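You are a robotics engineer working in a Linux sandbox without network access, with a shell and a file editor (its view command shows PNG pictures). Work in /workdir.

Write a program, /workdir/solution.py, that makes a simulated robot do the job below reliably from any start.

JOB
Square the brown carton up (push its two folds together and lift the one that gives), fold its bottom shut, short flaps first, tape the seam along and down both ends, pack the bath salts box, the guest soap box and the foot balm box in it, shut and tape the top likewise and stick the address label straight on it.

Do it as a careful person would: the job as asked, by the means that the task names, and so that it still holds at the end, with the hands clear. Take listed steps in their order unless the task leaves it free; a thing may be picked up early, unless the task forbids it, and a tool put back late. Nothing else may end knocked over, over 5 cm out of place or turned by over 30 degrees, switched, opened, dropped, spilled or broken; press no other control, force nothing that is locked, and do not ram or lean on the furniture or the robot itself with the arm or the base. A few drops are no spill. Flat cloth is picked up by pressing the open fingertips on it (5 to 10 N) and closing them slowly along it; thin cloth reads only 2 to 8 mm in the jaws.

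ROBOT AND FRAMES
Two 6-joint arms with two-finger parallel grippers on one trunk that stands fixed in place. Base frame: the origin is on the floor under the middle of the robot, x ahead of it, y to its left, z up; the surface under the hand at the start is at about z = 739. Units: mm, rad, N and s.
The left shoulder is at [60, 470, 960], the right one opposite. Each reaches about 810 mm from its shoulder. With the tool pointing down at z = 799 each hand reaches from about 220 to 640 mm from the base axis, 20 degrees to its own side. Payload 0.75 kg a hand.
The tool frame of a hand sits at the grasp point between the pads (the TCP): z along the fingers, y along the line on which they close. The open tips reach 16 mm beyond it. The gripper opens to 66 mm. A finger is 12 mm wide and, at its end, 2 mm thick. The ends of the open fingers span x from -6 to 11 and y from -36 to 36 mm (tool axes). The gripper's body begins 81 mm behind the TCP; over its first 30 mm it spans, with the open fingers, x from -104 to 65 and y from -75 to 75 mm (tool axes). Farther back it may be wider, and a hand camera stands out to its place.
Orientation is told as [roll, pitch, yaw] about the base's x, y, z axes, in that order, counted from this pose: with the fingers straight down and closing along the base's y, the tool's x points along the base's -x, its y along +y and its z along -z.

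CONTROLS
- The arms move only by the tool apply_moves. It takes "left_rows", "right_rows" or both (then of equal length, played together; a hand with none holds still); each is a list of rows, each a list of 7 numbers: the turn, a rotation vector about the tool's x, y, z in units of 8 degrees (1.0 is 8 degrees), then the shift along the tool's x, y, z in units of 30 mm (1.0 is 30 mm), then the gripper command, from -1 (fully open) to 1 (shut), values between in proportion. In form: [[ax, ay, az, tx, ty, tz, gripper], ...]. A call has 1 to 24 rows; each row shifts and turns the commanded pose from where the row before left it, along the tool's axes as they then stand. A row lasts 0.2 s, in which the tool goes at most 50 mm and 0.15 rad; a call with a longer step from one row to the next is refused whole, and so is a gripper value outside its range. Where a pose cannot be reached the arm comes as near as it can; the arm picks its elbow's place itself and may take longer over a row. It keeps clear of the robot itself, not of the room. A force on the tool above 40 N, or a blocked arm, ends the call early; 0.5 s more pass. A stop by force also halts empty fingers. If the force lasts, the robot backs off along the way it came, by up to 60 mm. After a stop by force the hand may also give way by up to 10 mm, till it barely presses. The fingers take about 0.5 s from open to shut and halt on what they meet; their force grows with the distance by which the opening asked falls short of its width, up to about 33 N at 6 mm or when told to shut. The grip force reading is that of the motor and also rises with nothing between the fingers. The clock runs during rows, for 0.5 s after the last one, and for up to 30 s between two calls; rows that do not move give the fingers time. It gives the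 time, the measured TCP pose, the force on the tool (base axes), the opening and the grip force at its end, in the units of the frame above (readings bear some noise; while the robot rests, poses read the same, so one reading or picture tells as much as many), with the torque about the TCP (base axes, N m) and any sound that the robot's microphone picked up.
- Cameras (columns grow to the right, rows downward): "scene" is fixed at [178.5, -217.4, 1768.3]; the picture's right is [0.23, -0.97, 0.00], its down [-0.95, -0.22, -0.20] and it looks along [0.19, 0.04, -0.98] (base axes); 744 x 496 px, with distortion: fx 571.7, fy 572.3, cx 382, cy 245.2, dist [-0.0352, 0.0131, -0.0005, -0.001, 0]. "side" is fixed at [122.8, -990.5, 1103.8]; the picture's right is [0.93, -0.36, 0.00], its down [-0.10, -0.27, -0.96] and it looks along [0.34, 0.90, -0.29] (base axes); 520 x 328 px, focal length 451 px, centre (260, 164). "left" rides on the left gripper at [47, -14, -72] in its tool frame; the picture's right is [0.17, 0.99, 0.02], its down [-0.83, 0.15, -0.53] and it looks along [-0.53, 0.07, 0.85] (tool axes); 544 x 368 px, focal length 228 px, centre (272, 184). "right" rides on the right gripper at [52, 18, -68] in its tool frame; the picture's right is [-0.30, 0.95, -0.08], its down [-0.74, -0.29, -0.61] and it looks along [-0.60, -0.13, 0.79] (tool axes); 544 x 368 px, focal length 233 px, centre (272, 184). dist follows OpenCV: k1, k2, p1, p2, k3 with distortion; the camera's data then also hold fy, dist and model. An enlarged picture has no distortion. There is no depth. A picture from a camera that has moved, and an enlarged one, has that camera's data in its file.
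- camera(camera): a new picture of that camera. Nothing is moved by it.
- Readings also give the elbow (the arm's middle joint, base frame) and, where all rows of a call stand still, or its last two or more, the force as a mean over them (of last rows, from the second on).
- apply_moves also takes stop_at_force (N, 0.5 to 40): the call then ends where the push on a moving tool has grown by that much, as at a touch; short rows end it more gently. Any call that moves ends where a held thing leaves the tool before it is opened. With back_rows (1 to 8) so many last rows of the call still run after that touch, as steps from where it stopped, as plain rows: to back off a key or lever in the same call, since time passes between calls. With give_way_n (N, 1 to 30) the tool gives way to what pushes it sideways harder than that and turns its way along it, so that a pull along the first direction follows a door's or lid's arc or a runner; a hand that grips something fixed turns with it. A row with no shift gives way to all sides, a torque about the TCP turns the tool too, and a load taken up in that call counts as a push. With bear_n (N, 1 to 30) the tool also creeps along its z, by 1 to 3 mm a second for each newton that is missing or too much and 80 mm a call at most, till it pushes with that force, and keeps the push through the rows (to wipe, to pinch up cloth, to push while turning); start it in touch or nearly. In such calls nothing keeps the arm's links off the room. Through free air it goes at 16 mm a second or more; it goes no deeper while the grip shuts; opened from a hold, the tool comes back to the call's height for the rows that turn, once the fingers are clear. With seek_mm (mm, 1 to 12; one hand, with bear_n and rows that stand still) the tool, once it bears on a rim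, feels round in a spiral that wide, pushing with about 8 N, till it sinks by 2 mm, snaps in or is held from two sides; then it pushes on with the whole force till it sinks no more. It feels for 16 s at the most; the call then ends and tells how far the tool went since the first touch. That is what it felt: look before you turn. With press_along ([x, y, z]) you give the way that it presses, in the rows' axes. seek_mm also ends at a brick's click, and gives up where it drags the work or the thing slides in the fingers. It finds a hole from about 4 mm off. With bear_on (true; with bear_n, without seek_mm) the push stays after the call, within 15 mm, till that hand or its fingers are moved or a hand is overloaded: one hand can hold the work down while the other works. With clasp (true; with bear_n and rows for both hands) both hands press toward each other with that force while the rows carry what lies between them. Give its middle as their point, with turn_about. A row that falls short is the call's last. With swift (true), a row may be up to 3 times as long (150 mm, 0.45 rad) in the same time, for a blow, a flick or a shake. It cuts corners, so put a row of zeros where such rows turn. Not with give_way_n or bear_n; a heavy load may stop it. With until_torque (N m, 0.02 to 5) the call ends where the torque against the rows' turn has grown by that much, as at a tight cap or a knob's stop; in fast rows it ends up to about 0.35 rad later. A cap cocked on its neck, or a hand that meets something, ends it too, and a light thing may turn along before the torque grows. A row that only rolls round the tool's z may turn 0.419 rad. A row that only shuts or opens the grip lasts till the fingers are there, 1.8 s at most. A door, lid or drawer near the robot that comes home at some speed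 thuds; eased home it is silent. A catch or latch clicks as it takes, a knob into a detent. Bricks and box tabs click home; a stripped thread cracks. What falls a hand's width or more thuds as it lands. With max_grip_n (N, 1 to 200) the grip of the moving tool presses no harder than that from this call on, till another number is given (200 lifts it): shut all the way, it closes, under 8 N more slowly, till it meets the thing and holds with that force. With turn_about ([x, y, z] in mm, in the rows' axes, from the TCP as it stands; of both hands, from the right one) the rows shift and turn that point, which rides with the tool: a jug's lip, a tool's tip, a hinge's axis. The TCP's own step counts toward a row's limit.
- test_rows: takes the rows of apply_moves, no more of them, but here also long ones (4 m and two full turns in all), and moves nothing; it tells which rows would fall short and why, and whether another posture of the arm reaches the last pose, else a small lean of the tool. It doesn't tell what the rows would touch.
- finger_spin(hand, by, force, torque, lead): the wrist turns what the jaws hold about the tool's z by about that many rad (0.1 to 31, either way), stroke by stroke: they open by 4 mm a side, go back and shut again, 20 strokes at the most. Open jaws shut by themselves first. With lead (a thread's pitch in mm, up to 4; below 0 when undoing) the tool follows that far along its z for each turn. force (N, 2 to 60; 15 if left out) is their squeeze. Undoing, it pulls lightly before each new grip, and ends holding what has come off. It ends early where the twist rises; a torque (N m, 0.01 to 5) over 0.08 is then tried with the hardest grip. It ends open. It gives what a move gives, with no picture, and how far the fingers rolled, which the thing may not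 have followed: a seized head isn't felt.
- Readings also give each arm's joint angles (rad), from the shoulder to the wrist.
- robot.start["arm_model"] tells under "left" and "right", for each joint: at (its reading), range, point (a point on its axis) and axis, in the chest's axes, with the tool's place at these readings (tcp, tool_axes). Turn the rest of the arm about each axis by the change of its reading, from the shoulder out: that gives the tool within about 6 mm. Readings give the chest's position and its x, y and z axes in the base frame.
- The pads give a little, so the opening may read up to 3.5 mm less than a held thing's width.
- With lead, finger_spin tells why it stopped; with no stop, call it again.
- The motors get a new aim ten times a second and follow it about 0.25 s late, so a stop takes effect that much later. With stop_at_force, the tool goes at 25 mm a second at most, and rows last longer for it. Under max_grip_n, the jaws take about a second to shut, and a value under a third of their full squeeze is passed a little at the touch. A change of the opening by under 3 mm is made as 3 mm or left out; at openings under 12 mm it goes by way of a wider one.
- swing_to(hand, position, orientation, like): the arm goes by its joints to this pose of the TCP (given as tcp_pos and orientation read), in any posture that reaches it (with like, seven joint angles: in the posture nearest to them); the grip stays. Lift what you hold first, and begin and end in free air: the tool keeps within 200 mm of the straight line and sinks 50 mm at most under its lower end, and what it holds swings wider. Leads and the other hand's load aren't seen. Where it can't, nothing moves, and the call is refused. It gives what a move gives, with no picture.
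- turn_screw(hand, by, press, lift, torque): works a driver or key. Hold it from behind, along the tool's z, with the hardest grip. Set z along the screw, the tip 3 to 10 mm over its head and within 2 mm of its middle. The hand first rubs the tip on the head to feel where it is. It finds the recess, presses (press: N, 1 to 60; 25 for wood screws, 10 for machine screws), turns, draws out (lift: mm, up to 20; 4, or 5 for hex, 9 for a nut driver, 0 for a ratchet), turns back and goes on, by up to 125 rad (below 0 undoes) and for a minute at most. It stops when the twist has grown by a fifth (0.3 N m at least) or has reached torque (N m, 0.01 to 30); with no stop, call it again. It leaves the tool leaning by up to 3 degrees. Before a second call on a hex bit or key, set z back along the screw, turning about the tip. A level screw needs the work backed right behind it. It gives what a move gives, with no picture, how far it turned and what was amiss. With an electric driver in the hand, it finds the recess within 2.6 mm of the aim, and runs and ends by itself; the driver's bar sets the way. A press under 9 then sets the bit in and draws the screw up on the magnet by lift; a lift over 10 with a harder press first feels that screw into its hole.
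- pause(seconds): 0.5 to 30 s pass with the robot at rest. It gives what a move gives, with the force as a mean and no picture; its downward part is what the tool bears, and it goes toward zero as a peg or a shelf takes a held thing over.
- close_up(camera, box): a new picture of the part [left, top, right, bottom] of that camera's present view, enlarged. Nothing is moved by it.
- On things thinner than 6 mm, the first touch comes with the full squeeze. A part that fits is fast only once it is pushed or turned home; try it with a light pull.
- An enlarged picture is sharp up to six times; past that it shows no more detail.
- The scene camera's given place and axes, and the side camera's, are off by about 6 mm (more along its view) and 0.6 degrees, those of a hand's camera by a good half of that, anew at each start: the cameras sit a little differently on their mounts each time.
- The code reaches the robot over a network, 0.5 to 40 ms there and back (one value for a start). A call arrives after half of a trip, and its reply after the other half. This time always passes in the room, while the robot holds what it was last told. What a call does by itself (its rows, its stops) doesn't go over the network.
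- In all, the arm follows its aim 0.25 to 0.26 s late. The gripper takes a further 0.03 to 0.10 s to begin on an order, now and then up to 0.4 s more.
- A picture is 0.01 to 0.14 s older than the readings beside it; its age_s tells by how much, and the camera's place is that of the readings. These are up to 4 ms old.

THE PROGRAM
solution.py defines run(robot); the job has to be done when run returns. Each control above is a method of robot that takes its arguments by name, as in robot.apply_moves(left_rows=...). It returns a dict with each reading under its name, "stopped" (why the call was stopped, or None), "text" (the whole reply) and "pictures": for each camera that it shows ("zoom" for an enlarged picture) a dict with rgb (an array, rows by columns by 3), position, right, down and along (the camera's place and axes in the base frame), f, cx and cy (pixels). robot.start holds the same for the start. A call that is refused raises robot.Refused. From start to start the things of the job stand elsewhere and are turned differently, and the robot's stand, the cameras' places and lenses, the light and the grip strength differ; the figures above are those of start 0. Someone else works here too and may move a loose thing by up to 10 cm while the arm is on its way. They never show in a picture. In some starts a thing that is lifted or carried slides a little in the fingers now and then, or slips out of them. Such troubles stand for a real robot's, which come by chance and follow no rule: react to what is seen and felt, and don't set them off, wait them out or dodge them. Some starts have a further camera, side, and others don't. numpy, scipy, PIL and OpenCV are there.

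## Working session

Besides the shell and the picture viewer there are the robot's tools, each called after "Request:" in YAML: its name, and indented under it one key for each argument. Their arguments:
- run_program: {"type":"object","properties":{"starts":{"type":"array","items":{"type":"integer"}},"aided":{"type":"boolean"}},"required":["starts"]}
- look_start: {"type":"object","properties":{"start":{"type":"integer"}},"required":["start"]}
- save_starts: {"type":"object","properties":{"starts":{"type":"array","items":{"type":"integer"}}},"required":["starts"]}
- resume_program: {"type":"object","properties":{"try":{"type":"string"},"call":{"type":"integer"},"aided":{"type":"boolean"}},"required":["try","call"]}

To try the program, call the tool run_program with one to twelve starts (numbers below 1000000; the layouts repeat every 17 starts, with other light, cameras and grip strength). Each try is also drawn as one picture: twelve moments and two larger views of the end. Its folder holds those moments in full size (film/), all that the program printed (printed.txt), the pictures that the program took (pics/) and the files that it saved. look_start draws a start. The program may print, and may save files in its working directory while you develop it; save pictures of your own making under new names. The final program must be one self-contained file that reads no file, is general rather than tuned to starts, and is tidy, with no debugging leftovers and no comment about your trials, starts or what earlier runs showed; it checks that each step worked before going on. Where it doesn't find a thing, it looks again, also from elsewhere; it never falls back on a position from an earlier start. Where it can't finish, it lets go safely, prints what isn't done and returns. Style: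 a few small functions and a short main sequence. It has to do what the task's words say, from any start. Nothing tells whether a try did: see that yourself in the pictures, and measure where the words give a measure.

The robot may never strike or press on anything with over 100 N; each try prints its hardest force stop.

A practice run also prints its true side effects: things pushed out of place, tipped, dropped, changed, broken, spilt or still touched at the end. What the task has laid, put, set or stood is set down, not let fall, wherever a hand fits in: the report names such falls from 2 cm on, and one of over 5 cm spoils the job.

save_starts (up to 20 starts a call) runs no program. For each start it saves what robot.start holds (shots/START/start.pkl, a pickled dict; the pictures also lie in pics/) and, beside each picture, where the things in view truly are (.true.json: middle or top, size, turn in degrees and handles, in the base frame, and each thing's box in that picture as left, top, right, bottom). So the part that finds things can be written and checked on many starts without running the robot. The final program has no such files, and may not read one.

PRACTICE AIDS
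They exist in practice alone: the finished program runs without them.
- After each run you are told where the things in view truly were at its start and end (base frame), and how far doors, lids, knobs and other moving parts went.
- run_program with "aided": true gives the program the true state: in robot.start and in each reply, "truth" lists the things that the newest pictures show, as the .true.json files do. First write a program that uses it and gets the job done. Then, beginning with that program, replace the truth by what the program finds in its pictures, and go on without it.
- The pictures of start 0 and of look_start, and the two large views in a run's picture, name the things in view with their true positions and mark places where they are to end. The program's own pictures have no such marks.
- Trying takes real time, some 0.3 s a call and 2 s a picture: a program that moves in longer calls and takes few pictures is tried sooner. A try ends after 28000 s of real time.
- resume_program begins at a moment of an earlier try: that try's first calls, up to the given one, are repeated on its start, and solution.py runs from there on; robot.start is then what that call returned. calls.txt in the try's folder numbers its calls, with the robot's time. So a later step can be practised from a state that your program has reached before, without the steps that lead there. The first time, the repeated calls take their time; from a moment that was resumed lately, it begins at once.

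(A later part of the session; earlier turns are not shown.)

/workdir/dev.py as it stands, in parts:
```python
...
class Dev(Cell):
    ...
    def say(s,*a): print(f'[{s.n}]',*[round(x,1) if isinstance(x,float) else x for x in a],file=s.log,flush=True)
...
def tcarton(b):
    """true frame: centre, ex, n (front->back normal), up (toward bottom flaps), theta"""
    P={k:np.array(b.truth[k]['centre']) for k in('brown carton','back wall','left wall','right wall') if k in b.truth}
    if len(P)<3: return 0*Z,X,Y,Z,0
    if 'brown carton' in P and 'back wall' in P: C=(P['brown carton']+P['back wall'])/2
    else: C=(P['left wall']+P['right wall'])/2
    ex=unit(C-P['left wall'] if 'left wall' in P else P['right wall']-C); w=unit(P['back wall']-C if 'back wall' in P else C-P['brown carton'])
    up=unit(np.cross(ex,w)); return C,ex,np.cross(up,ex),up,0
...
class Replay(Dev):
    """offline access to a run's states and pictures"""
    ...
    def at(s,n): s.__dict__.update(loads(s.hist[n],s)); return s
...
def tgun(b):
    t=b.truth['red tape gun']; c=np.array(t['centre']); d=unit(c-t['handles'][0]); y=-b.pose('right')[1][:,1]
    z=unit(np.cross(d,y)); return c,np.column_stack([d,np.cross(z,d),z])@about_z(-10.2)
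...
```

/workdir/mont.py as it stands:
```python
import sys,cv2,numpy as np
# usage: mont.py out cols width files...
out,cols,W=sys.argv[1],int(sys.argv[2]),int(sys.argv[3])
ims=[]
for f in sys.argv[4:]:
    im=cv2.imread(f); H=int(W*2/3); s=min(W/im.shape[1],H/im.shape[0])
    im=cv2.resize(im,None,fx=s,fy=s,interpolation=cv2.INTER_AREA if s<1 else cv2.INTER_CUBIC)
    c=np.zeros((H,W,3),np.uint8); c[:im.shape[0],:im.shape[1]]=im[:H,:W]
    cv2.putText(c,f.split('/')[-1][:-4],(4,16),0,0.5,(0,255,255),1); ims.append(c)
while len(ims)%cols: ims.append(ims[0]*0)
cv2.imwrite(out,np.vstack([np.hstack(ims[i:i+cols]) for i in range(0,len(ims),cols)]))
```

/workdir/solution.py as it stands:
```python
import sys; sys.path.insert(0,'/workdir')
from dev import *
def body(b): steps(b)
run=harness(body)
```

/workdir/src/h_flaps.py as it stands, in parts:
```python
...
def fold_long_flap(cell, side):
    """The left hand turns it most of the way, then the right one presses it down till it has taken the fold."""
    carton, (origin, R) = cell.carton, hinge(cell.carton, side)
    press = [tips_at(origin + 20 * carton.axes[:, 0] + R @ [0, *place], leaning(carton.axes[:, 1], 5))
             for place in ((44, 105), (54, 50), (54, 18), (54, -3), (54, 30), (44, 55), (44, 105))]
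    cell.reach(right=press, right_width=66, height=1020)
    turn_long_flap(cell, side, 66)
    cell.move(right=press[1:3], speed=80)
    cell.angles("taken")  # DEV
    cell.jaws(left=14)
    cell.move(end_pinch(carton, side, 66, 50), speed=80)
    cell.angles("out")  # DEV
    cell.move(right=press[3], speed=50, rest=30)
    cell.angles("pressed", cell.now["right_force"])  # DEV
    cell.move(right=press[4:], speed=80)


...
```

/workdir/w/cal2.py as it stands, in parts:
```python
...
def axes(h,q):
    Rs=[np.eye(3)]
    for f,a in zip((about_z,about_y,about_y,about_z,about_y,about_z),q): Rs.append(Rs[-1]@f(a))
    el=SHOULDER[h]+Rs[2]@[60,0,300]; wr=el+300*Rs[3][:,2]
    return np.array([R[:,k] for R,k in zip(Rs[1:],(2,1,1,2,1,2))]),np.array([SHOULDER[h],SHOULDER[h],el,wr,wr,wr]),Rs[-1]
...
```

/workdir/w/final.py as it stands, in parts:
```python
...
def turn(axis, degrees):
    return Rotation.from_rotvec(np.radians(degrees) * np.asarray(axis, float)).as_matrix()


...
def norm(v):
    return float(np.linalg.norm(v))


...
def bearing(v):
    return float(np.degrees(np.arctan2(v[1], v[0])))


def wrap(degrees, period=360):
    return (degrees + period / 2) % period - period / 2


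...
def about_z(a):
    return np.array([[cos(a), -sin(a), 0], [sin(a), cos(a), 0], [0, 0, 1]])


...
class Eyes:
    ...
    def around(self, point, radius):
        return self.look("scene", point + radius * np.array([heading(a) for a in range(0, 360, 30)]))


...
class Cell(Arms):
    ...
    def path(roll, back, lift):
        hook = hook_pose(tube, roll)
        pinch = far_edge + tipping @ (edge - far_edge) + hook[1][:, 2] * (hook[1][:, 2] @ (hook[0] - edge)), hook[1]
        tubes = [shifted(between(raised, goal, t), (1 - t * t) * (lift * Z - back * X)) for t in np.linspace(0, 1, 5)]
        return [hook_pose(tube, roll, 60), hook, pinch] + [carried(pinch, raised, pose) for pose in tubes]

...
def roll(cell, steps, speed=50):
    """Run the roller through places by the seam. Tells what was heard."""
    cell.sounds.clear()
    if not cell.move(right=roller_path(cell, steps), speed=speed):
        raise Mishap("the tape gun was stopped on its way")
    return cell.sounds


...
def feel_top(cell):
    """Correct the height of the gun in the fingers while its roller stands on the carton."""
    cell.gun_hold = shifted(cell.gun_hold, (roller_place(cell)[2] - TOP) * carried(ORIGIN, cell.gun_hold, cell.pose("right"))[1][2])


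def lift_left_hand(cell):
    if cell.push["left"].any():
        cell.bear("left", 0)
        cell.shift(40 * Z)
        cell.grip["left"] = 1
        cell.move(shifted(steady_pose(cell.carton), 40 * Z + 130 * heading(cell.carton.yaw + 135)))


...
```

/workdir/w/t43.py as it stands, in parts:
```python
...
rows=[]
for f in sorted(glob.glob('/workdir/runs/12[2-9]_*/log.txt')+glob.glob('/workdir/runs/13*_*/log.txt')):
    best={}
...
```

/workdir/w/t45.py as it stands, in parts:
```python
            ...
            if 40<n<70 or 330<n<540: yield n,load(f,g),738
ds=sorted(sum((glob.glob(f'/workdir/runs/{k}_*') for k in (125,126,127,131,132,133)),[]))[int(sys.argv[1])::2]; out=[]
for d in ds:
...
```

View /workdir/w/a.png

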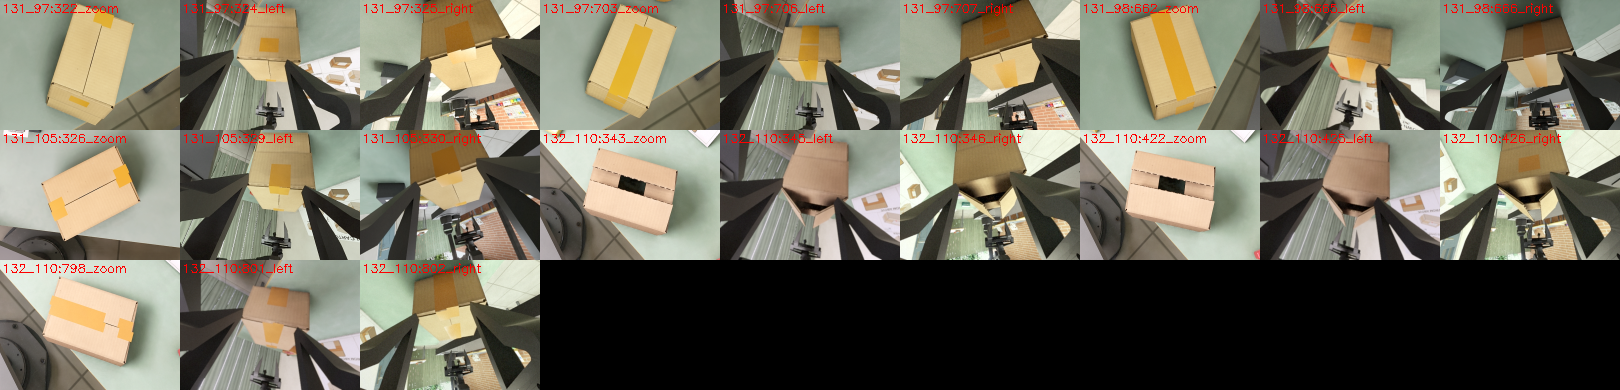

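View /workdir/w/b.png

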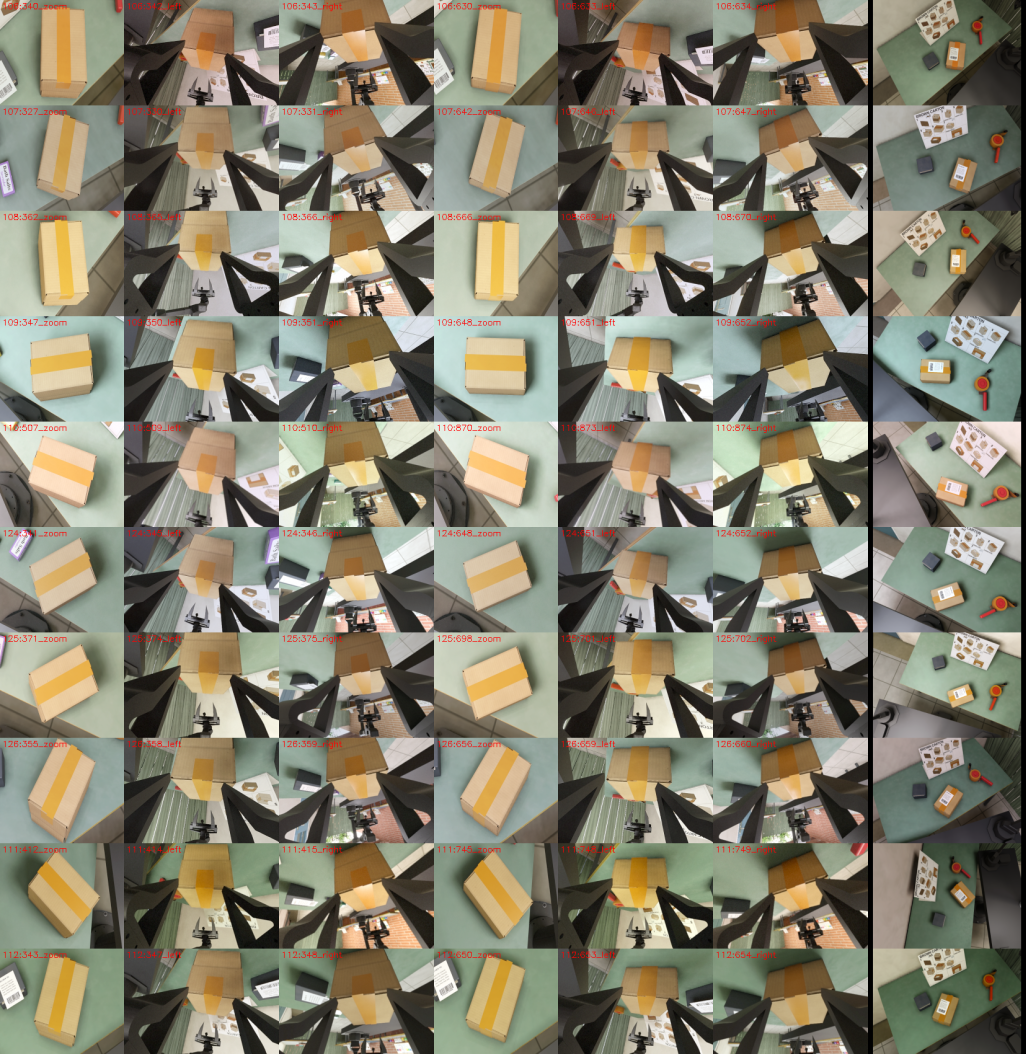

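```bash
cd /workdir && export OMP_NUM_THREADS=1 && cat > w/t49.py <<'E'
import sys; sys.path[:0]=['/workdir']
from dev import *
np.set_printoptions(precision=1,suppress=True,linewidth=200)
out=[]
for d in sorted(sum((glob.glob(f'/workdir/runs/{k}_*') for k in sys.argv[1:]),[])):
    if not os.path.exists(d+'/log.txt'): continue
    L=open(d+'/log.txt').read().replace('np.float64',''); r=Replay(d)
    for m in re.finditer(r'\[(\d+)\] hold \[([^\]]*)\] ([\d.]+)(?:(?!\] hold).)*?\[(\d+)\] felt \[([^\]]*)\].*?shown \[([^\]]*)\]',L,re.S):
        n=int(m[4]); row=[]
        for k in n,n+1:
            r.at(k); G=tgun(r); T=tcarton(r); A=r.carton.axes
            if not T[0].any(): T=(r.carton.middle,A[:,0])
            A=about_z(r.carton.yaw+wrap(bearing(T[1])-r.carton.yaw,180))
            p=A.T@(G[0]+G[1]@ROLLER-T[0]); ax=A.T@G[1][:,2]; row+=[p[1],57*ax[2],57*ax[0]]
        sh=np.array(re.findall(r'[\d.]+',m[6]),float)
        out.append((row[1],f"{d.split('/')[-1].replace('start',''):8}{m[1]:>4} hold{np.array(m[2].split(),float)[[0,2,4]].round()} {float(m[3]):.0f} y,tilt,yaw {np.array(row).round()} {'' if sh.min()>.8 else sh}",sh.min()>.8,row))
good=np.array([o[3] for o in out if o[2]]); print(len(good),'good: min',good.min(0),'median',np.median(good,0),'max',good.max(0))
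out.sort(key=lambda o:o[0])
for i,o in enumerate(out):
    if not o[2] or i<5 or i>len(out)-6: print(i,o[1])
E
python3 w/t49.py 125 127 133
```

```text
49 good: min [ -9.1  -4.7  -2.3 -10.9  -4.   -0.5] median [-2.6 -1.4 -0.9 -2.2 -0.4  1.4] max [5.4 1.  1.1 7.2 1.6 4. ]
0 125_71   245 hold[-3. -0.  2.] 75 y,tilt,yaw [ 5. -5. -1.  7. -4.  3.] 
1 127_84   545 hold[ 6. -0.  0.] 79 y,tilt,yaw [ 2. -3.  1. -3. -0.  4.] 
2 127_74   254 hold[3. 5. 8.] 82 y,tilt,yaw [-2. -3.  1. -0. -2.  4.] 
3 127_88   563 hold[ 4. -2.  7.] 87 y,tilt,yaw [ 2. -2. -1.  3. -2.  2.] 
4 127_92   336 hold[-1.  1. -0.] 70 y,tilt,yaw [-5. -2. -1. -5. -2.  3.] 
13 127_93   479 hold[ 0.  3. 10.] 80 y,tilt,yaw [-2. -2. -1.  1. -3.  2.] [1.  1.  0.4]
19 127_93   408 hold[ 1.  5. 10.] 79 y,tilt,yaw [-3. -2. -0. -1. -2.  2.] [1.  1.  0.4]
35 127_92   682 hold[-3. -3.  4.] 68 y,tilt,yaw [-4. -1. -4. -8. -1. -2.] [1. 0. 1.]
40 133_123  257 hold[ 0. -5.  1.] 78 y,tilt,yaw [-5. -0. -1. -5.  1.  1.] [1.  0.4 1. ]
43 133_110  268 hold[ 3. -3.  5.] 59 y,tilt,yaw [-7. -0. -3. -6. -1. -0.] [0.8 1.  1. ]
47 127_92   261 hold[-0. -3.  3.] 78 y,tilt,yaw [ -9.   0.  -4. -16.   1.  -2.] [0.7 0.4 1. ]
51 125_66   588 hold[ 2. -3. -0.] 89 y,tilt,yaw [-5.  0. -1. -7.  1.  0.] 
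52 127_89   561 hold[-1. -5.  0.] 78 y,tilt,yaw [-6.  0. -2. -6.  0. -1.] 
53 133_110  641 hold[ 2. -3.  5.] 58 y,tilt,yaw [-6.  0. -3. -5. -1. -1.] [0.4 0.4 1. ]
54 125_56   249 hold[ 3. -9.  0.] 73 y,tilt,yaw [-7.  0. -1. -4. -0.  0.] 
55 127_87   591 hold[11. -5.  1.] 81 y,tilt,yaw [-5.  1.  0. -4.  2.  2.] 
```

```bash
cd /workdir && cat rs.sh; cat > w/tp.py <<'E'
from dev import *
import dev
def trial(b,dy=0,dyaw=0,dtilt=0):
    b.quiet=1; b.tracing=0; old=dev.gun_at
    def gun_at(carton,along,height,lean,aside=0):
        p,R=old(carton,along,height,lean,aside+dy); R2=about_z(dyaw)@turn(carton.axes[:,0],dtilt)@R
        return p+R@ROLLER-R2@ROLLER,R2
    dev.gun_at=gun_at
    def rep(tag):
        G=tgun(b); T=tcarton(b); A=about_z(b.carton.yaw+wrap(bearing(T[1])-b.carton.yaw,180)); ax=A.T@G[1][:,2]
        b.say(tag,A.T@(G[0]+G[1]@ROLLER-T[0]),'tilt',57*ax[2],'yaw',57*ax[0],'F',A.T@b.now['right_force'],b.sounds)
    roll(b,DABS+UP_AND_OVER[:-1]); rep('a'); roll(b,UP_AND_OVER[-1:]); rep('b'); lift_left_hand(b); feel_top(b)
    for s in ALONG: roll(b,[s]); rep('c')
    roll(b,[(-100,TOP+10,22),(-120,TOP+120,0,-150)],150); b.eyes.around(b.carton.middle,170)
E
./rs.sh 133_start110 268 'sys.path.append("/workdir/w"); import tp; b.gun_hold=see_held_gun(b); b.bear("left",14); tp.trial(b)'; cat solution.py
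```

```text
#!/bin/bash
# rs.sh rundir call 'body code' : write a resuming solution.py
printf "import sys; sys.path.insert(0,'/workdir')\nfrom dev import *\ndef body(b):\n    b.quiet=1; b.tracing=0\n    $3\nrun=harness(body,('$1',$2))\n" > /workdir/solution.py
import sys; sys.path.insert(0,'/workdir')
from dev import *
def body(b):
    b.quiet=1; b.tracing=0
    sys.path.append("/workdir/w"); import tp; b.gun_hold=see_held_gun(b); b.bear("left",14); tp.trial(b)
run=harness(body,('133_start110',268))
```

Request:
resume_program:
  try: "133_start110"
  call: 268
  aided: true

```text
start 110: the program ran to its end; ended at 574 s after 15 calls; force stops 0; side effects: gift gun is still touched; picture: runs/134_start110/film.png
truly, at the start (base frame, mm): brown carton middle [495.0, -66.0, 741.0], turned -76.0 degrees; bath salts box middle [458.0, 141.0, 758.0], turned -160.0 degrees; brown carton inside top [451.0, -77.0, 818.0], turned -76.0 degrees; guest soap box middle [328.0, 153.0, 754.0], turned -63.0 degrees; foot balm box middle [361.0, 325.0, 756.0], turned 5.0 degrees; address label middle [503.0, 329.0, 814.0], turned -91.0 degrees; brown carton left bottom flap middle [404.0, -53.0, 747.0], turned to 0.0 degrees (shut 90.0, open 0.0); brown carton front bottom flap middle [408.0, -88.0, 741.0], turned to 0.0 degrees (shut 90.0, open 0.0); brown carton left wall middle [486.0, -32.0, 747.0], turned to 2.0 degrees (shut 90.0, open 0.0); brown carton back bottom flap middle [445.0, -233.0, 750.0], turned to 0.0 degrees (shut 90.0, open 0.0); label feeder middle [529.0, 328.0, 777.0], turned -91.0 degrees; brown carton right bottom flap middle [457.0, -266.0, 744.0], turned to -0.0 degrees (shut 90.0, open 0.0); brown carton back wall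 middle [531.0, -212.0, 750.0], turned to 178.0 degrees (shut 90.0, open 0.0); brown carton left top flap middle [569.0, -11.0, 747.0], turned to 0.0 degrees (shut 90.0, open 0.0); brown carton front top flap middle [581.0, -45.0, 741.0], turned to 0.0 degrees (shut 90.0, open 0.0); brown carton right wall middle [540.0, -246.0, 744.0], turned to 2.0 degrees (shut 90.0, open 0.0)
truly, at the end (base frame, mm): brown carton middle [361.0, -211.0, 866.0], turned -51.0 degrees; bath salts box middle [458.0, 141.0, 758.0], turned -160.0 degrees; brown carton inside top [421.0, -163.0, 910.0], turned -51.0 degrees; guest soap box middle [328.0, 153.0, 754.0], turned -63.0 degrees; foot balm box middle [361.0, 325.0, 756.0], turned 5.0 degrees; address label middle [503.0, 329.0, 814.0], turned -91.0 degrees; red tape gun middle [259.0, -203.0, 1192.0], turned -151.0 degrees; brown carton back wall middle [483.0, -118.0, 866.0], turned to 91.2 degrees (shut 90.0, open 0.0); brown carton back bottom flap middle [453.0, -141.0, 916.0], turned to 90.4 degrees (shut 90.0, open 0.0); brown carton left bottom flap middle [375.0, -107.0, 912.0], turned to 91.3 degrees (shut 90.0, open 0.0); brown carton left wall middle [352.0, -77.0, 866.0], turned to 88.8 degrees (shut 90.0, open 0.0); brown carton front bottom flap middle [391.0, -187.0, 916.0], turned to 90.4 degrees (shut 90.0, open 0.0); brown carton back top flap middle [482.0, -118.0, 777.0], turned to 2.1 degrees (shut 90.0, open 0.0); brown carton right bottom flap middle [468.0, -222.0, 911.0], turned to 92.0 degrees (shut 90.0, open 0.0); brown carton left top flap middle [352.0, -77.0, 781.0], turned to -0.1 degrees (shut 90.0, open 0.0); brown carton right wall middle [492.0, -252.0, 866.0], turned to 88.8 degrees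 (shut 90.0, open 0.0)
truly, parts that move: brown carton left bottom flap turns from 90 (shut) to 0 (open) degrees: 0 at the start, 0 to 151.4 on the way, 91.3 at the end; brown carton front bottom flap turns from 90 (shut) to 0 (open) degrees: 0 at the start, -0.1 to 90.4 on the way, 90.4 at the end; brown carton left wall turns from 90 (shut) to 0 (open) degrees: 2 at the start, 2 to 135 on the way, 88.8 at the end; brown carton back bottom flap turns from 90 (shut) to 0 (open) degrees: 0 at the start, -4.3 to 90.4 on the way, 90.4 at the end; brown carton right bottom flap turns from 90 (shut) to 0 (open) degrees: -0 at the start, -0 to 154 on the way, 92 at the end; brown carton back wall turns from 90 (shut) to 0 (open) degrees: 178 at the start, 45 to 178 on the way, 91.2 at the end; brown carton left top flap turns from 90 (shut) to 0 (open) degrees: 0 at the start, -0.2 to 0 on the way, -0.1 at the end; brown carton front top flap turns from 90 (shut) to 0 (open) degrees: 0 at the start, -0.6 to 3.9 on the way, 0.2 at the end
```

```bash
cd /workdir && sed 's/np.float64//g' runs/134_start110/log.txt | grep -v STOP | cut -c1-150; echo '[(6,0,0),(0,3,0),(0,0,2.5)]' > w/variants.txt; ./rs.sh 133_start110 268 'sys.path.append("/workdir/w"); import tp; V=eval(open("/workdir/w/variants.txt").read()); open("/workdir/w/variants.txt","w").write(repr(V[1:])); b.say("variant",V[0]); b.gun_hold=see_held_gun(b); b.bear("left",14); tp.trial(b,*V[0])'
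```

```text
[269] hold [-1.7 -0.  -0.   2.  -0.5 -0.2] 60.3
[274] a [84.1 -4.1 63.1] tilt 0.8 yaw -4.8 F [4.3 6.9 3.7] ['rip', 'rip', 'rip']
[275] b [31.4 -3.1 63.3] tilt -0.6 yaw -4.5 F [1.3 6.8 3.2] ['rip', 'rip']
[279] felt [39.5 -0.5 -2.4]
[280] c [-24.   -3.9  63.3] tilt -1.1 yaw -4.2 F [ 2.3 -3.7  3.4] ['rip', 'rip']
[281] c [-60.4  -3.5  63.7] tilt -2.3 yaw -2.4 F [ 3.1 -3.1  4.1] ['rip']
[283] END t 573.8 real 58.2
```

```bash
cd /workdir && echo '[(-3,0,0),(14,0,0),(21,0,0)]' > w/variants.txt; ./rs.sh 133_start110 268 'sys.path.append("/workdir/w"); import tp; V=eval(open("/workdir/w/variants.txt").read()); open("/workdir/w/variants.txt","w").write(repr(V[1:])); b.say("variant",V[0]); b.bear("left",14); tp.trial(b,*V[0])'
```

```text
(no output)
```

Request:
resume_program:
  try: "133_start110"
  call: 268
  aided: true

```text
start 110: the program ran to its end; ended at 573 s after 14 calls; force stops 0; side effects: gift gun is still touched; picture: runs/135_start110/film.png
truly, at the start (base frame, mm): brown carton middle [495.0, -66.0, 741.0], turned -76.0 degrees; bath salts box middle [458.0, 141.0, 758.0], turned -160.0 degrees; brown carton inside top [451.0, -77.0, 818.0], turned -76.0 degrees; guest soap box middle [328.0, 153.0, 754.0], turned -63.0 degrees; foot balm box middle [361.0, 325.0, 756.0], turned 5.0 degrees; address label middle [503.0, 329.0, 814.0], turned -91.0 degrees; brown carton left bottom flap middle [404.0, -53.0, 747.0], turned to 0.0 degrees (shut 90.0, open 0.0); brown carton front bottom flap middle [408.0, -88.0, 741.0], turned to 0.0 degrees (shut 90.0, open 0.0); brown carton left wall middle [486.0, -32.0, 747.0], turned to 2.0 degrees (shut 90.0, open 0.0); brown carton back bottom flap middle [445.0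, -233.0, 750.0], turned to 0.0 degrees (shut 90.0, open 0.0); label feeder middle [529.0, 328.0, 777.0], turned -91.0 degrees; brown carton right bottom flap middle [457.0, -266.0, 744.0], turned to -0.0 degrees (shut 90.0, open 0.0); brown carton back wall middle [531.0, -212.0, 750.0], turned to 178.0 degrees (shut 90.0, open 0.0); brown carton left top flap middle [569.0, -11.0, 747.0], turned to 0.0 degrees (shut 90.0, open 0.0); brown carton front top flap middle [581.0, -45.0, 741.0], turned to 0.0 degrees (shut 90.0, open 0.0); brown carton right wall middle [540.0, -246.0, 744.0], turned to 2.0 degrees (shut 90.0, open 0.0)
truly, at the end (base frame, mm): brown carton middle [361.0, -211.0, 866.0], turned -51.0 degrees; bath salts box middle [458.0, 141.0, 758.0], turned -160.0 degrees; brown carton inside top [421.0, -163.0, 910.0], turned -51.0 degrees; guest soap box middle [328.0, 153.0, 754.0], turned -63.0 degrees; foot balm box middle [361.0, 325.0, 756.0], turned 5.0 degrees; address label middle [503.0, 329.0, 814.0], turned -91.0 degrees; red tape gun middle [257.0, -205.0, 1191.0], turned -145.0 degrees; brown carton back wall middle [483.0, -118.0, 866.0], turned to 91.2 degrees (shut 90.0, open 0.0); brown carton back bottom flap middle [453.0, -142.0, 916.0], turned to 90.4 degrees (shut 90.0, open 0.0); brown carton left bottom flap middle [375.0, -107.0, 912.0], turned to 91.2 degrees (shut 90.0, open 0.0); brown carton left wall middle [352.0, -77.0, 866.0], turned to 88.8 degrees (shut 90.0, open 0.0); brown carton front bottom flap middle [391.0, -187.0, 916.0], turned to 90.4 degrees (shut 90.0, open 0.0); brown carton right bottom flap middle [468.0, -222.0, 911.0], turned to 92.0 degrees (shut 90.0, open 0.0); brown carton right wall middle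 [492.0, -252.0, 866.0], turned to 88.8 degrees (shut 90.0, open 0.0); brown carton front top flap middle [361.0, -211.0, 777.0], turned to 0.3 degrees (shut 90.0, open 0.0); carton leaflet middle [777.0, 32.0, 872.0], turned -76.0 degrees
truly, parts that move: brown carton left bottom flap turns from 90 (shut) to 0 (open) degrees: 0 at the start, 0 to 91.2 on the way, 91.2 at the end; brown carton front bottom flap turns from 90 (shut) to 0 (open) degrees: 0 at the start, 0 to 90.4 on the way, 90.4 at the end; brown carton left wall turns from 90 (shut) to 0 (open) degrees: 2 at the start, 2 to 88.8 on the way, 88.8 at the end; brown carton back bottom flap turns from 90 (shut) to 0 (open) degrees: 0 at the start, 0 to 90.4 on the way, 90.4 at the end; brown carton right bottom flap turns from 90 (shut) to 0 (open) degrees: -0 at the start, -0 to 92 on the way, 92 at the end; brown carton back wall turns from 90 (shut) to 0 (open) degrees: 178 at the start, 91.2 to 178 on the way, 91.2 at the end; brown carton left top flap turns from 90 (shut) to 0 (open) degrees: 0 at the start, 0 to 0 on the way, 0 at the end; brown carton front top flap turns from 90 (shut) to 0 (open) degrees: 0 at the start, 0 to 0.3 on the way, 0.3 at the end
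```

Request:
resume_program:
  try: "133_start110"
  call: 268
  aided: true

```text
start 110: the program ran to its end; ended at 574 s after 14 calls; force stops 0; side effects: gift gun is still touched; picture: runs/136_start110/film.png
truly, at the start (base frame, mm): brown carton middle [495.0, -66.0, 741.0], turned -76.0 degrees; bath salts box middle [458.0, 141.0, 758.0], turned -160.0 degrees; brown carton inside top [451.0, -77.0, 818.0], turned -76.0 degrees; guest soap box middle [328.0, 153.0, 754.0], turned -63.0 degrees; foot balm box middle [361.0, 325.0, 756.0], turned 5.0 degrees; address label middle [503.0, 329.0, 814.0], turned -91.0 degrees; brown carton left bottom flap middle [404.0, -53.0, 747.0], turned to 0.0 degrees (shut 90.0, open 0.0); brown carton front bottom flap middle [408.0, -88.0, 741.0], turned to 0.0 degrees (shut 90.0, open 0.0); brown carton left wall middle [486.0, -32.0, 747.0], turned to 2.0 degrees (shut 90.0, open 0.0); brown carton back bottom flap middle [445.0, -233.0, 750.0], turned to 0.0 degrees (shut 90.0, open 0.0); label feeder middle [529.0, 328.0, 777.0], turned -91.0 degrees; brown carton right bottom flap middle [457.0, -266.0, 744.0], turned to -0.0 degrees (shut 90.0, open 0.0); brown carton back wall middle [531.0, -212.0, 750.0], turned to 178.0 degrees (shut 90.0, open 0.0); brown carton left top flap middle [569.0, -11.0, 747.0], turned to 0.0 degrees (shut 90.0, open 0.0); brown carton front top flap middle [581.0, -45.0, 741.0], turned to 0.0 degrees (shut 90.0, open 0.0); brown carton right wall middle [540.0, -246.0, 744.0], turned to 2.0 degrees (shut 90.0, open 0.0)
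truly, at the end (base frame, mm): brown carton middle [361.0, -211.0, 866.0], turned -51.0 degrees; bath salts box middle [458.0, 141.0, 758.0], turned -160.0 degrees; brown carton inside top [421.0, -163.0, 910.0], turned -51.0 degrees; guest soap box middle [328.0, 153.0, 754.0], turned -63.0 degrees; foot balm box middle [361.0, 325.0, 756.0], turned 5.0 degrees; address label middle [503.0, 329.0, 814.0], turned -91.0 degrees; red tape gun middle [271.0, -194.0, 1191.0], turned -147.0 degrees; brown carton back bottom flap middle [453.0, -141.0, 916.0], turned to 90.4 degrees (shut 90.0, open 0.0); brown carton back wall middle [483.0, -118.0, 866.0], turned to 91.2 degrees (shut 90.0, open 0.0); brown carton left bottom flap middle [375.0, -107.0, 912.0], turned to 91.3 degrees (shut 90.0, open 0.0); brown carton left wall middle [352.0, -77.0, 866.0], turned to 88.8 degrees (shut 90.0, open 0.0); brown carton front bottom flap middle [391.0, -187.0, 916.0], turned to 90.4 degrees (shut 90.0, open 0.0); brown carton right bottom flap middle [468.0, -222.0, 911.0], turned to 92.0 degrees (shut 90.0, open 0.0); brown carton right wall middle [492.0, -252.0, 866.0], turned to 88.8 degrees (shut 90.0, open 0.0); brown carton front top flap middle [361.0, -211.0, 777.0], turned to 0.2 degrees (shut 90.0, open 0.0); brown carton right top flap middle [492.0, -252.0, 781.0], turned to -0.0 degrees (shut 90.0, open 0.0)
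truly, parts that move: brown carton left bottom flap turns from 90 (shut) to 0 (open) degrees: 0 at the start, 0 to 91.3 on the way, 91.3 at the end; brown carton front bottom flap turns from 90 (shut) to 0 (open) degrees: 0 at the start, 0 to 90.4 on the way, 90.4 at the end; brown carton left wall turns from 90 (shut) to 0 (open) degrees: 2 at the start, 2 to 88.8 on the way, 88.8 at the end; brown carton back bottom flap turns from 90 (shut) to 0 (open) degrees: 0 at the start, 0 to 90.4 on the way, 90.4 at the end; brown carton right bottom flap turns from 90 (shut) to 0 (open) degrees: -0 at the start, -0 to 92 on the way, 92 at the end; brown carton back wall turns from 90 (shut) to 0 (open) degrees: 178 at the start, 91.2 to 178 on the way, 91.2 at the end; brown carton left top flap turns from 90 (shut) to 0 (open) degrees: 0 at the start, 0 to 0 on the way, 0 at the end; brown carton front top flap turns from 90 (shut) to 0 (open) degrees: 0 at the start, 0 to 0.2 on the way, 0.2 at the end
```

Request:
resume_program:
  try: "133_start110"
  call: 268
  aided: true

```text
start 110: the program ran to its end; ended at 573 s after 14 calls; force stops 0; side effects: gift gun is still touched; picture: runs/137_start110/film.png
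truly, at the start (base frame, mm): brown carton middle [495.0, -66.0, 741.0], turned -76.0 degrees; bath salts box middle [458.0, 141.0, 758.0], turned -160.0 degrees; brown carton inside top [451.0, -77.0, 818.0], turned -76.0 degrees; guest soap box middle [328.0, 153.0, 754.0], turned -63.0 degrees; foot balm box middle [361.0, 325.0, 756.0], turned 5.0 degrees; address label middle [503.0, 329.0, 814.0], turned -91.0 degrees; brown carton left bottom flap middle [404.0, -53.0, 747.0], turned to 0.0 degrees (shut 90.0, open 0.0); brown carton front bottom flap middle [408.0, -88.0, 741.0], turned to 0.0 degrees (shut 90.0, open 0.0); brown carton left wall middle [486.0, -32.0, 747.0], turned to 2.0 degrees (shut 90.0, open 0.0); brown carton back bottom flap middle [445.0, -233.0, 750.0], turned to 0.0 degrees (shut 90.0, open 0.0); label feeder middle [529.0, 328.0, 777.0], turned -91.0 degrees; brown carton right bottom flap middle [457.0, -266.0, 744.0], turned to -0.0 degrees (shut 90.0, open 0.0); brown carton back wall middle [531.0, -212.0, 750.0], turned to 178.0 degrees (shut 90.0, open 0.0); brown carton left top flap middle [569.0, -11.0, 747.0], turned to 0.0 degrees (shut 90.0, open 0.0); brown carton front top flap middle [581.0, -45.0, 741.0], turned to 0.0 degrees (shut 90.0, open 0.0); brown carton right wall middle [540.0, -246.0, 744.0], turned to 2.0 degrees (shut 90.0, open 0.0)
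truly, at the end (base frame, mm): brown carton middle [361.0, -211.0, 866.0], turned -51.0 degrees; bath salts box middle [458.0, 141.0, 758.0], turned -160.0 degrees; brown carton inside top [421.0, -163.0, 910.0], turned -51.0 degrees; guest soap box middle [328.0, 153.0, 754.0], turned -63.0 degrees; foot balm box middle [361.0, 325.0, 756.0], turned 5.0 degrees; address label middle [503.0, 329.0, 814.0], turned -91.0 degrees; red tape gun middle [275.0, -190.0, 1191.0], turned -148.0 degrees; brown carton back bottom flap middle [453.0, -142.0, 916.0], turned to 90.4 degrees (shut 90.0, open 0.0); brown carton back wall middle [483.0, -118.0, 866.0], turned to 91.2 degrees (shut 90.0, open 0.0); brown carton left bottom flap middle [375.0, -107.0, 912.0], turned to 91.3 degrees (shut 90.0, open 0.0); brown carton left wall middle [352.0, -77.0, 866.0], turned to 88.8 degrees (shut 90.0, open 0.0); brown carton front bottom flap middle [390.0, -188.0, 916.0], turned to 90.4 degrees (shut 90.0, open 0.0); brown carton right bottom flap middle [468.0, -222.0, 911.0], turned to 92.0 degrees (shut 90.0, open 0.0); brown carton right wall middle [491.0, -252.0, 866.0], turned to 88.8 degrees (shut 90.0, open 0.0); brown carton front top flap middle [361.0, -211.0, 777.0], turned to 0.5 degrees (shut 90.0, open 0.0); carton leaflet middle [777.0, 32.0, 872.0], turned -76.0 degrees
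truly, parts that move: brown carton left bottom flap turns from 90 (shut) to 0 (open) degrees: 0 at the start, 0 to 91.3 on the way, 91.3 at the end; brown carton front bottom flap turns from 90 (shut) to 0 (open) degrees: 0 at the start, 0 to 90.4 on the way, 90.4 at the end; brown carton left wall turns from 90 (shut) to 0 (open) degrees: 2 at the start, 2 to 88.8 on the way, 88.8 at the end; brown carton back bottom flap turns from 90 (shut) to 0 (open) degrees: 0 at the start, 0 to 90.4 on the way, 90.4 at the end; brown carton right bottom flap turns from 90 (shut) to 0 (open) degrees: -0 at the start, -0 to 92 on the way, 92 at the end; brown carton back wall turns from 90 (shut) to 0 (open) degrees: 178 at the start, 91.2 to 178 on the way, 91.2 at the end; brown carton left top flap turns from 90 (shut) to 0 (open) degrees: 0 at the start, 0 to 0 on the way, 0 at the end; brown carton front top flap turns from 90 (shut) to 0 (open) degrees: 0 at the start, 0 to 0.5 on the way, 0.5 at the end
```

```bash
cd /workdir && A=""; for r in 134 135 136 137; do [ $r != 134 ] && sed 's/np.float64//g' runs/${r}_start110/log.txt | grep -v "STOP\|END" | cut -c1-150; A="$A $(ls runs/${r}_start110/pics/*zoom.png | tail -1)"; done; python3 mont.py w/a.png 4 300 $A
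```

```text
[268] variant (-3, 0, 0)
[273] a [ 84.6 -12.9  63. ] tilt 1.5 yaw -2.7 F [4.5 6.4 4.5] ['rip', 'rip', 'rip']
[274] b [ 29.7 -11.8  63.1] tilt 0.6 yaw -2.8 F [1.4 5.8 4.7] []
[278] felt [39.7 -3.  -1. ]
[279] c [-24.8  -7.   63.4] tilt -1.2 yaw -1.9 F [ 2.  -3.5  4.9] ['snap']
[280] c [-56.1  -7.6  62.8] tilt -1.6 yaw -0.3 F [ 3.5 -3.2  4.2] []
[268] variant (14, 0, 0)
[273] a [82.8  8.8 62.9] tilt 0.3 yaw -3.1 F [4.3 7.  4.4] ['rip', 'rip', 'rip']
[274] b [30.8  7.4 62.7] tilt 0.1 yaw -3.0 F [1.4 5.9 4.5] ['rip', 'rip']
[278] felt [39.9 13.4 -0.8]
[279] c [-24.9  12.9  63.5] tilt -2.0 yaw -1.7 F [ 2.1 -4.5  4. ] ['rip', 'rip']
[280] c [-60.2  11.2  63.6] tilt -2.0 yaw -0.4 F [ 3.5 -3.5  3.9] ['rip']
[268] variant (21, 0, 0)
[273] a [83.7 14.  63.2] tilt 0.7 yaw -2.8 F [4.4 7.5 4.1] ['rip']
[274] b [30.8 13.5 62.7] tilt 0.1 yaw -2.8 F [1.3 6.8 4.1] ['rip', 'rip']
[278] felt [39.8 19.9 -0.9]
[279] c [-27.   15.8  63.5] tilt -0.7 yaw -1.9 F [ 2.7 -2.5  3.5] ['rip', 'rip']
[280] c [-62.3  13.2  63.4] tilt -0.7 yaw -0.9 F [ 3.4 -4.   3. ] ['rip', 'rip']
```

```bash
cd /workdir; export OMP_NUM_THREADS=1 && cat > w/t50.py <<'E'
import sys; sys.path[:0]=['/workdir']
from dev import *
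np.set_printoptions(precision=0,suppress=True,linewidth=200)
S={}
for d in sorted(sum((glob.glob(f'/workdir/runs/{k}_*') for k in sys.argv[1:]),[])):
    if not os.path.exists(d+'/log.txt'): continue
    L=open(d+'/log.txt').read().replace('np.float64',''); r=Replay(d)
    for m in re.finditer(r'\[(\d+)\] hold \[([^\]]*)\] ([\d.]+)(?:(?!\] hold).)*?\[(\d+)\] felt \[([^\]]*)\].*?shown \[([^\]]*)\]',L,re.S):
        sh=np.array(re.findall(r'[\d.]+',m[6]),float); row=[]; last=None
        for k in range(int(m[1]),int(m[4])+14):
            r.at(k)
            if last is not None and norm(r.aim['right'][0]-last)<.01: continue
            last=r.aim['right'][0]; G=tgun(r); T=tcarton(r)
            if not T[0].any(): continue
            A=about_z(r.carton.yaw+wrap(bearing(T[1])-r.carton.yaw,180)); p=A.T@(G[0]+G[1]@ROLLER-T[0]); row.append(p)
        if len(row)<9: continue
        if sh.min()>.8:
            for i,p in enumerate(row[:9]): S.setdefault(i,[]).append(p)
        else: print(d.split('/')[-1],m[1],np.array(row[:9])[:,1],sh*10)
for i,P in S.items(): P=np.array(P); print(i,len(P),'x,z',np.median(P,0)[[0,2]],'y',np.percentile(P[:,1],[0,10,50,90,100]))
E
python3 w/t50.py 125 127 133
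```

```text
133_start123 257 [ -7.  -6.  -5.  -5. -18. -24. -23. -24. -20.] [10.  4. 10.]
0 2 x,z [150.  63.] y [ 2.  3.  6.  9. 10.]
1 2 x,z [38. 63.] y [-2. -2. -1. -0. -0.]
2 2 x,z [-58.  63.] y [-2. -2. -1.  1.  1.]
3 2 x,z [-132.   34.] y [-3. -2. -0.  2.  2.]
4 2 x,z [-125.  -14.] y [-6. -5. -1.  2.  3.]
5 2 x,z [-130.   -4.] y [-11. -10.  -8.  -6.  -6.]
6 2 x,z [-131.   -0.] y [-10. -10.  -8.  -7.  -6.]
7 2 x,z [-134.    3.] y [-12. -12.  -9.  -7.  -7.]
8 2 x,z [-169.   96.] y [6. 6. 7. 9. 9.]
```

```bash
cd /workdir && export OMP_NUM_THREADS=1 && sed -i 's/len(row)<9/len(row)<6/; s/row\[:9\]/row[:6]/g' w/t50.py && python3 w/t50.py 125 127 133
```

```text
127_start92 261 [-11.  -8. -16. -15. -15. -22.] [ 7.  4. 10.]
127_start92 682 [ -9.  -5.  -8. -15.  -8. -11.] [10.  0. 10.]
127_start93 408 [-27.  -4.  -1.  -5.  12.   5.] [10. 10.  4.]
127_start93 479 [-26.  -3.   1.  -0.   9.   2.] [10. 10.  4.]
133_start110 268 [ -9.  -7.  -6.  -9. -12. -16.] [ 8. 10. 10.]
133_start110 641 [-11.  -7.  -5. -14.  -7. -13.] [ 4.  4. 10.]
133_start123 257 [ -7.  -6.  -5.  -5. -18. -24.] [10.  4. 10.]
0 49 x,z [150.  67.] y [-26. -19.  -3.   5.  12.]
1 49 x,z [39. 63.] y [-9. -7. -2.  1.  5.]
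2 49 x,z [-60.  64.] y [-11.  -6.  -2.   3.   7.]
3 49 x,z [-129.   35.] y [-12.  -7.  -2.   3.   5.]
4 49 x,z [-125.   -5.] y [-13. -10.  -1.  10.  18.]
5 49 x,z [-127.   -1.] y [-19. -12.  -3.   6.  11.]
```

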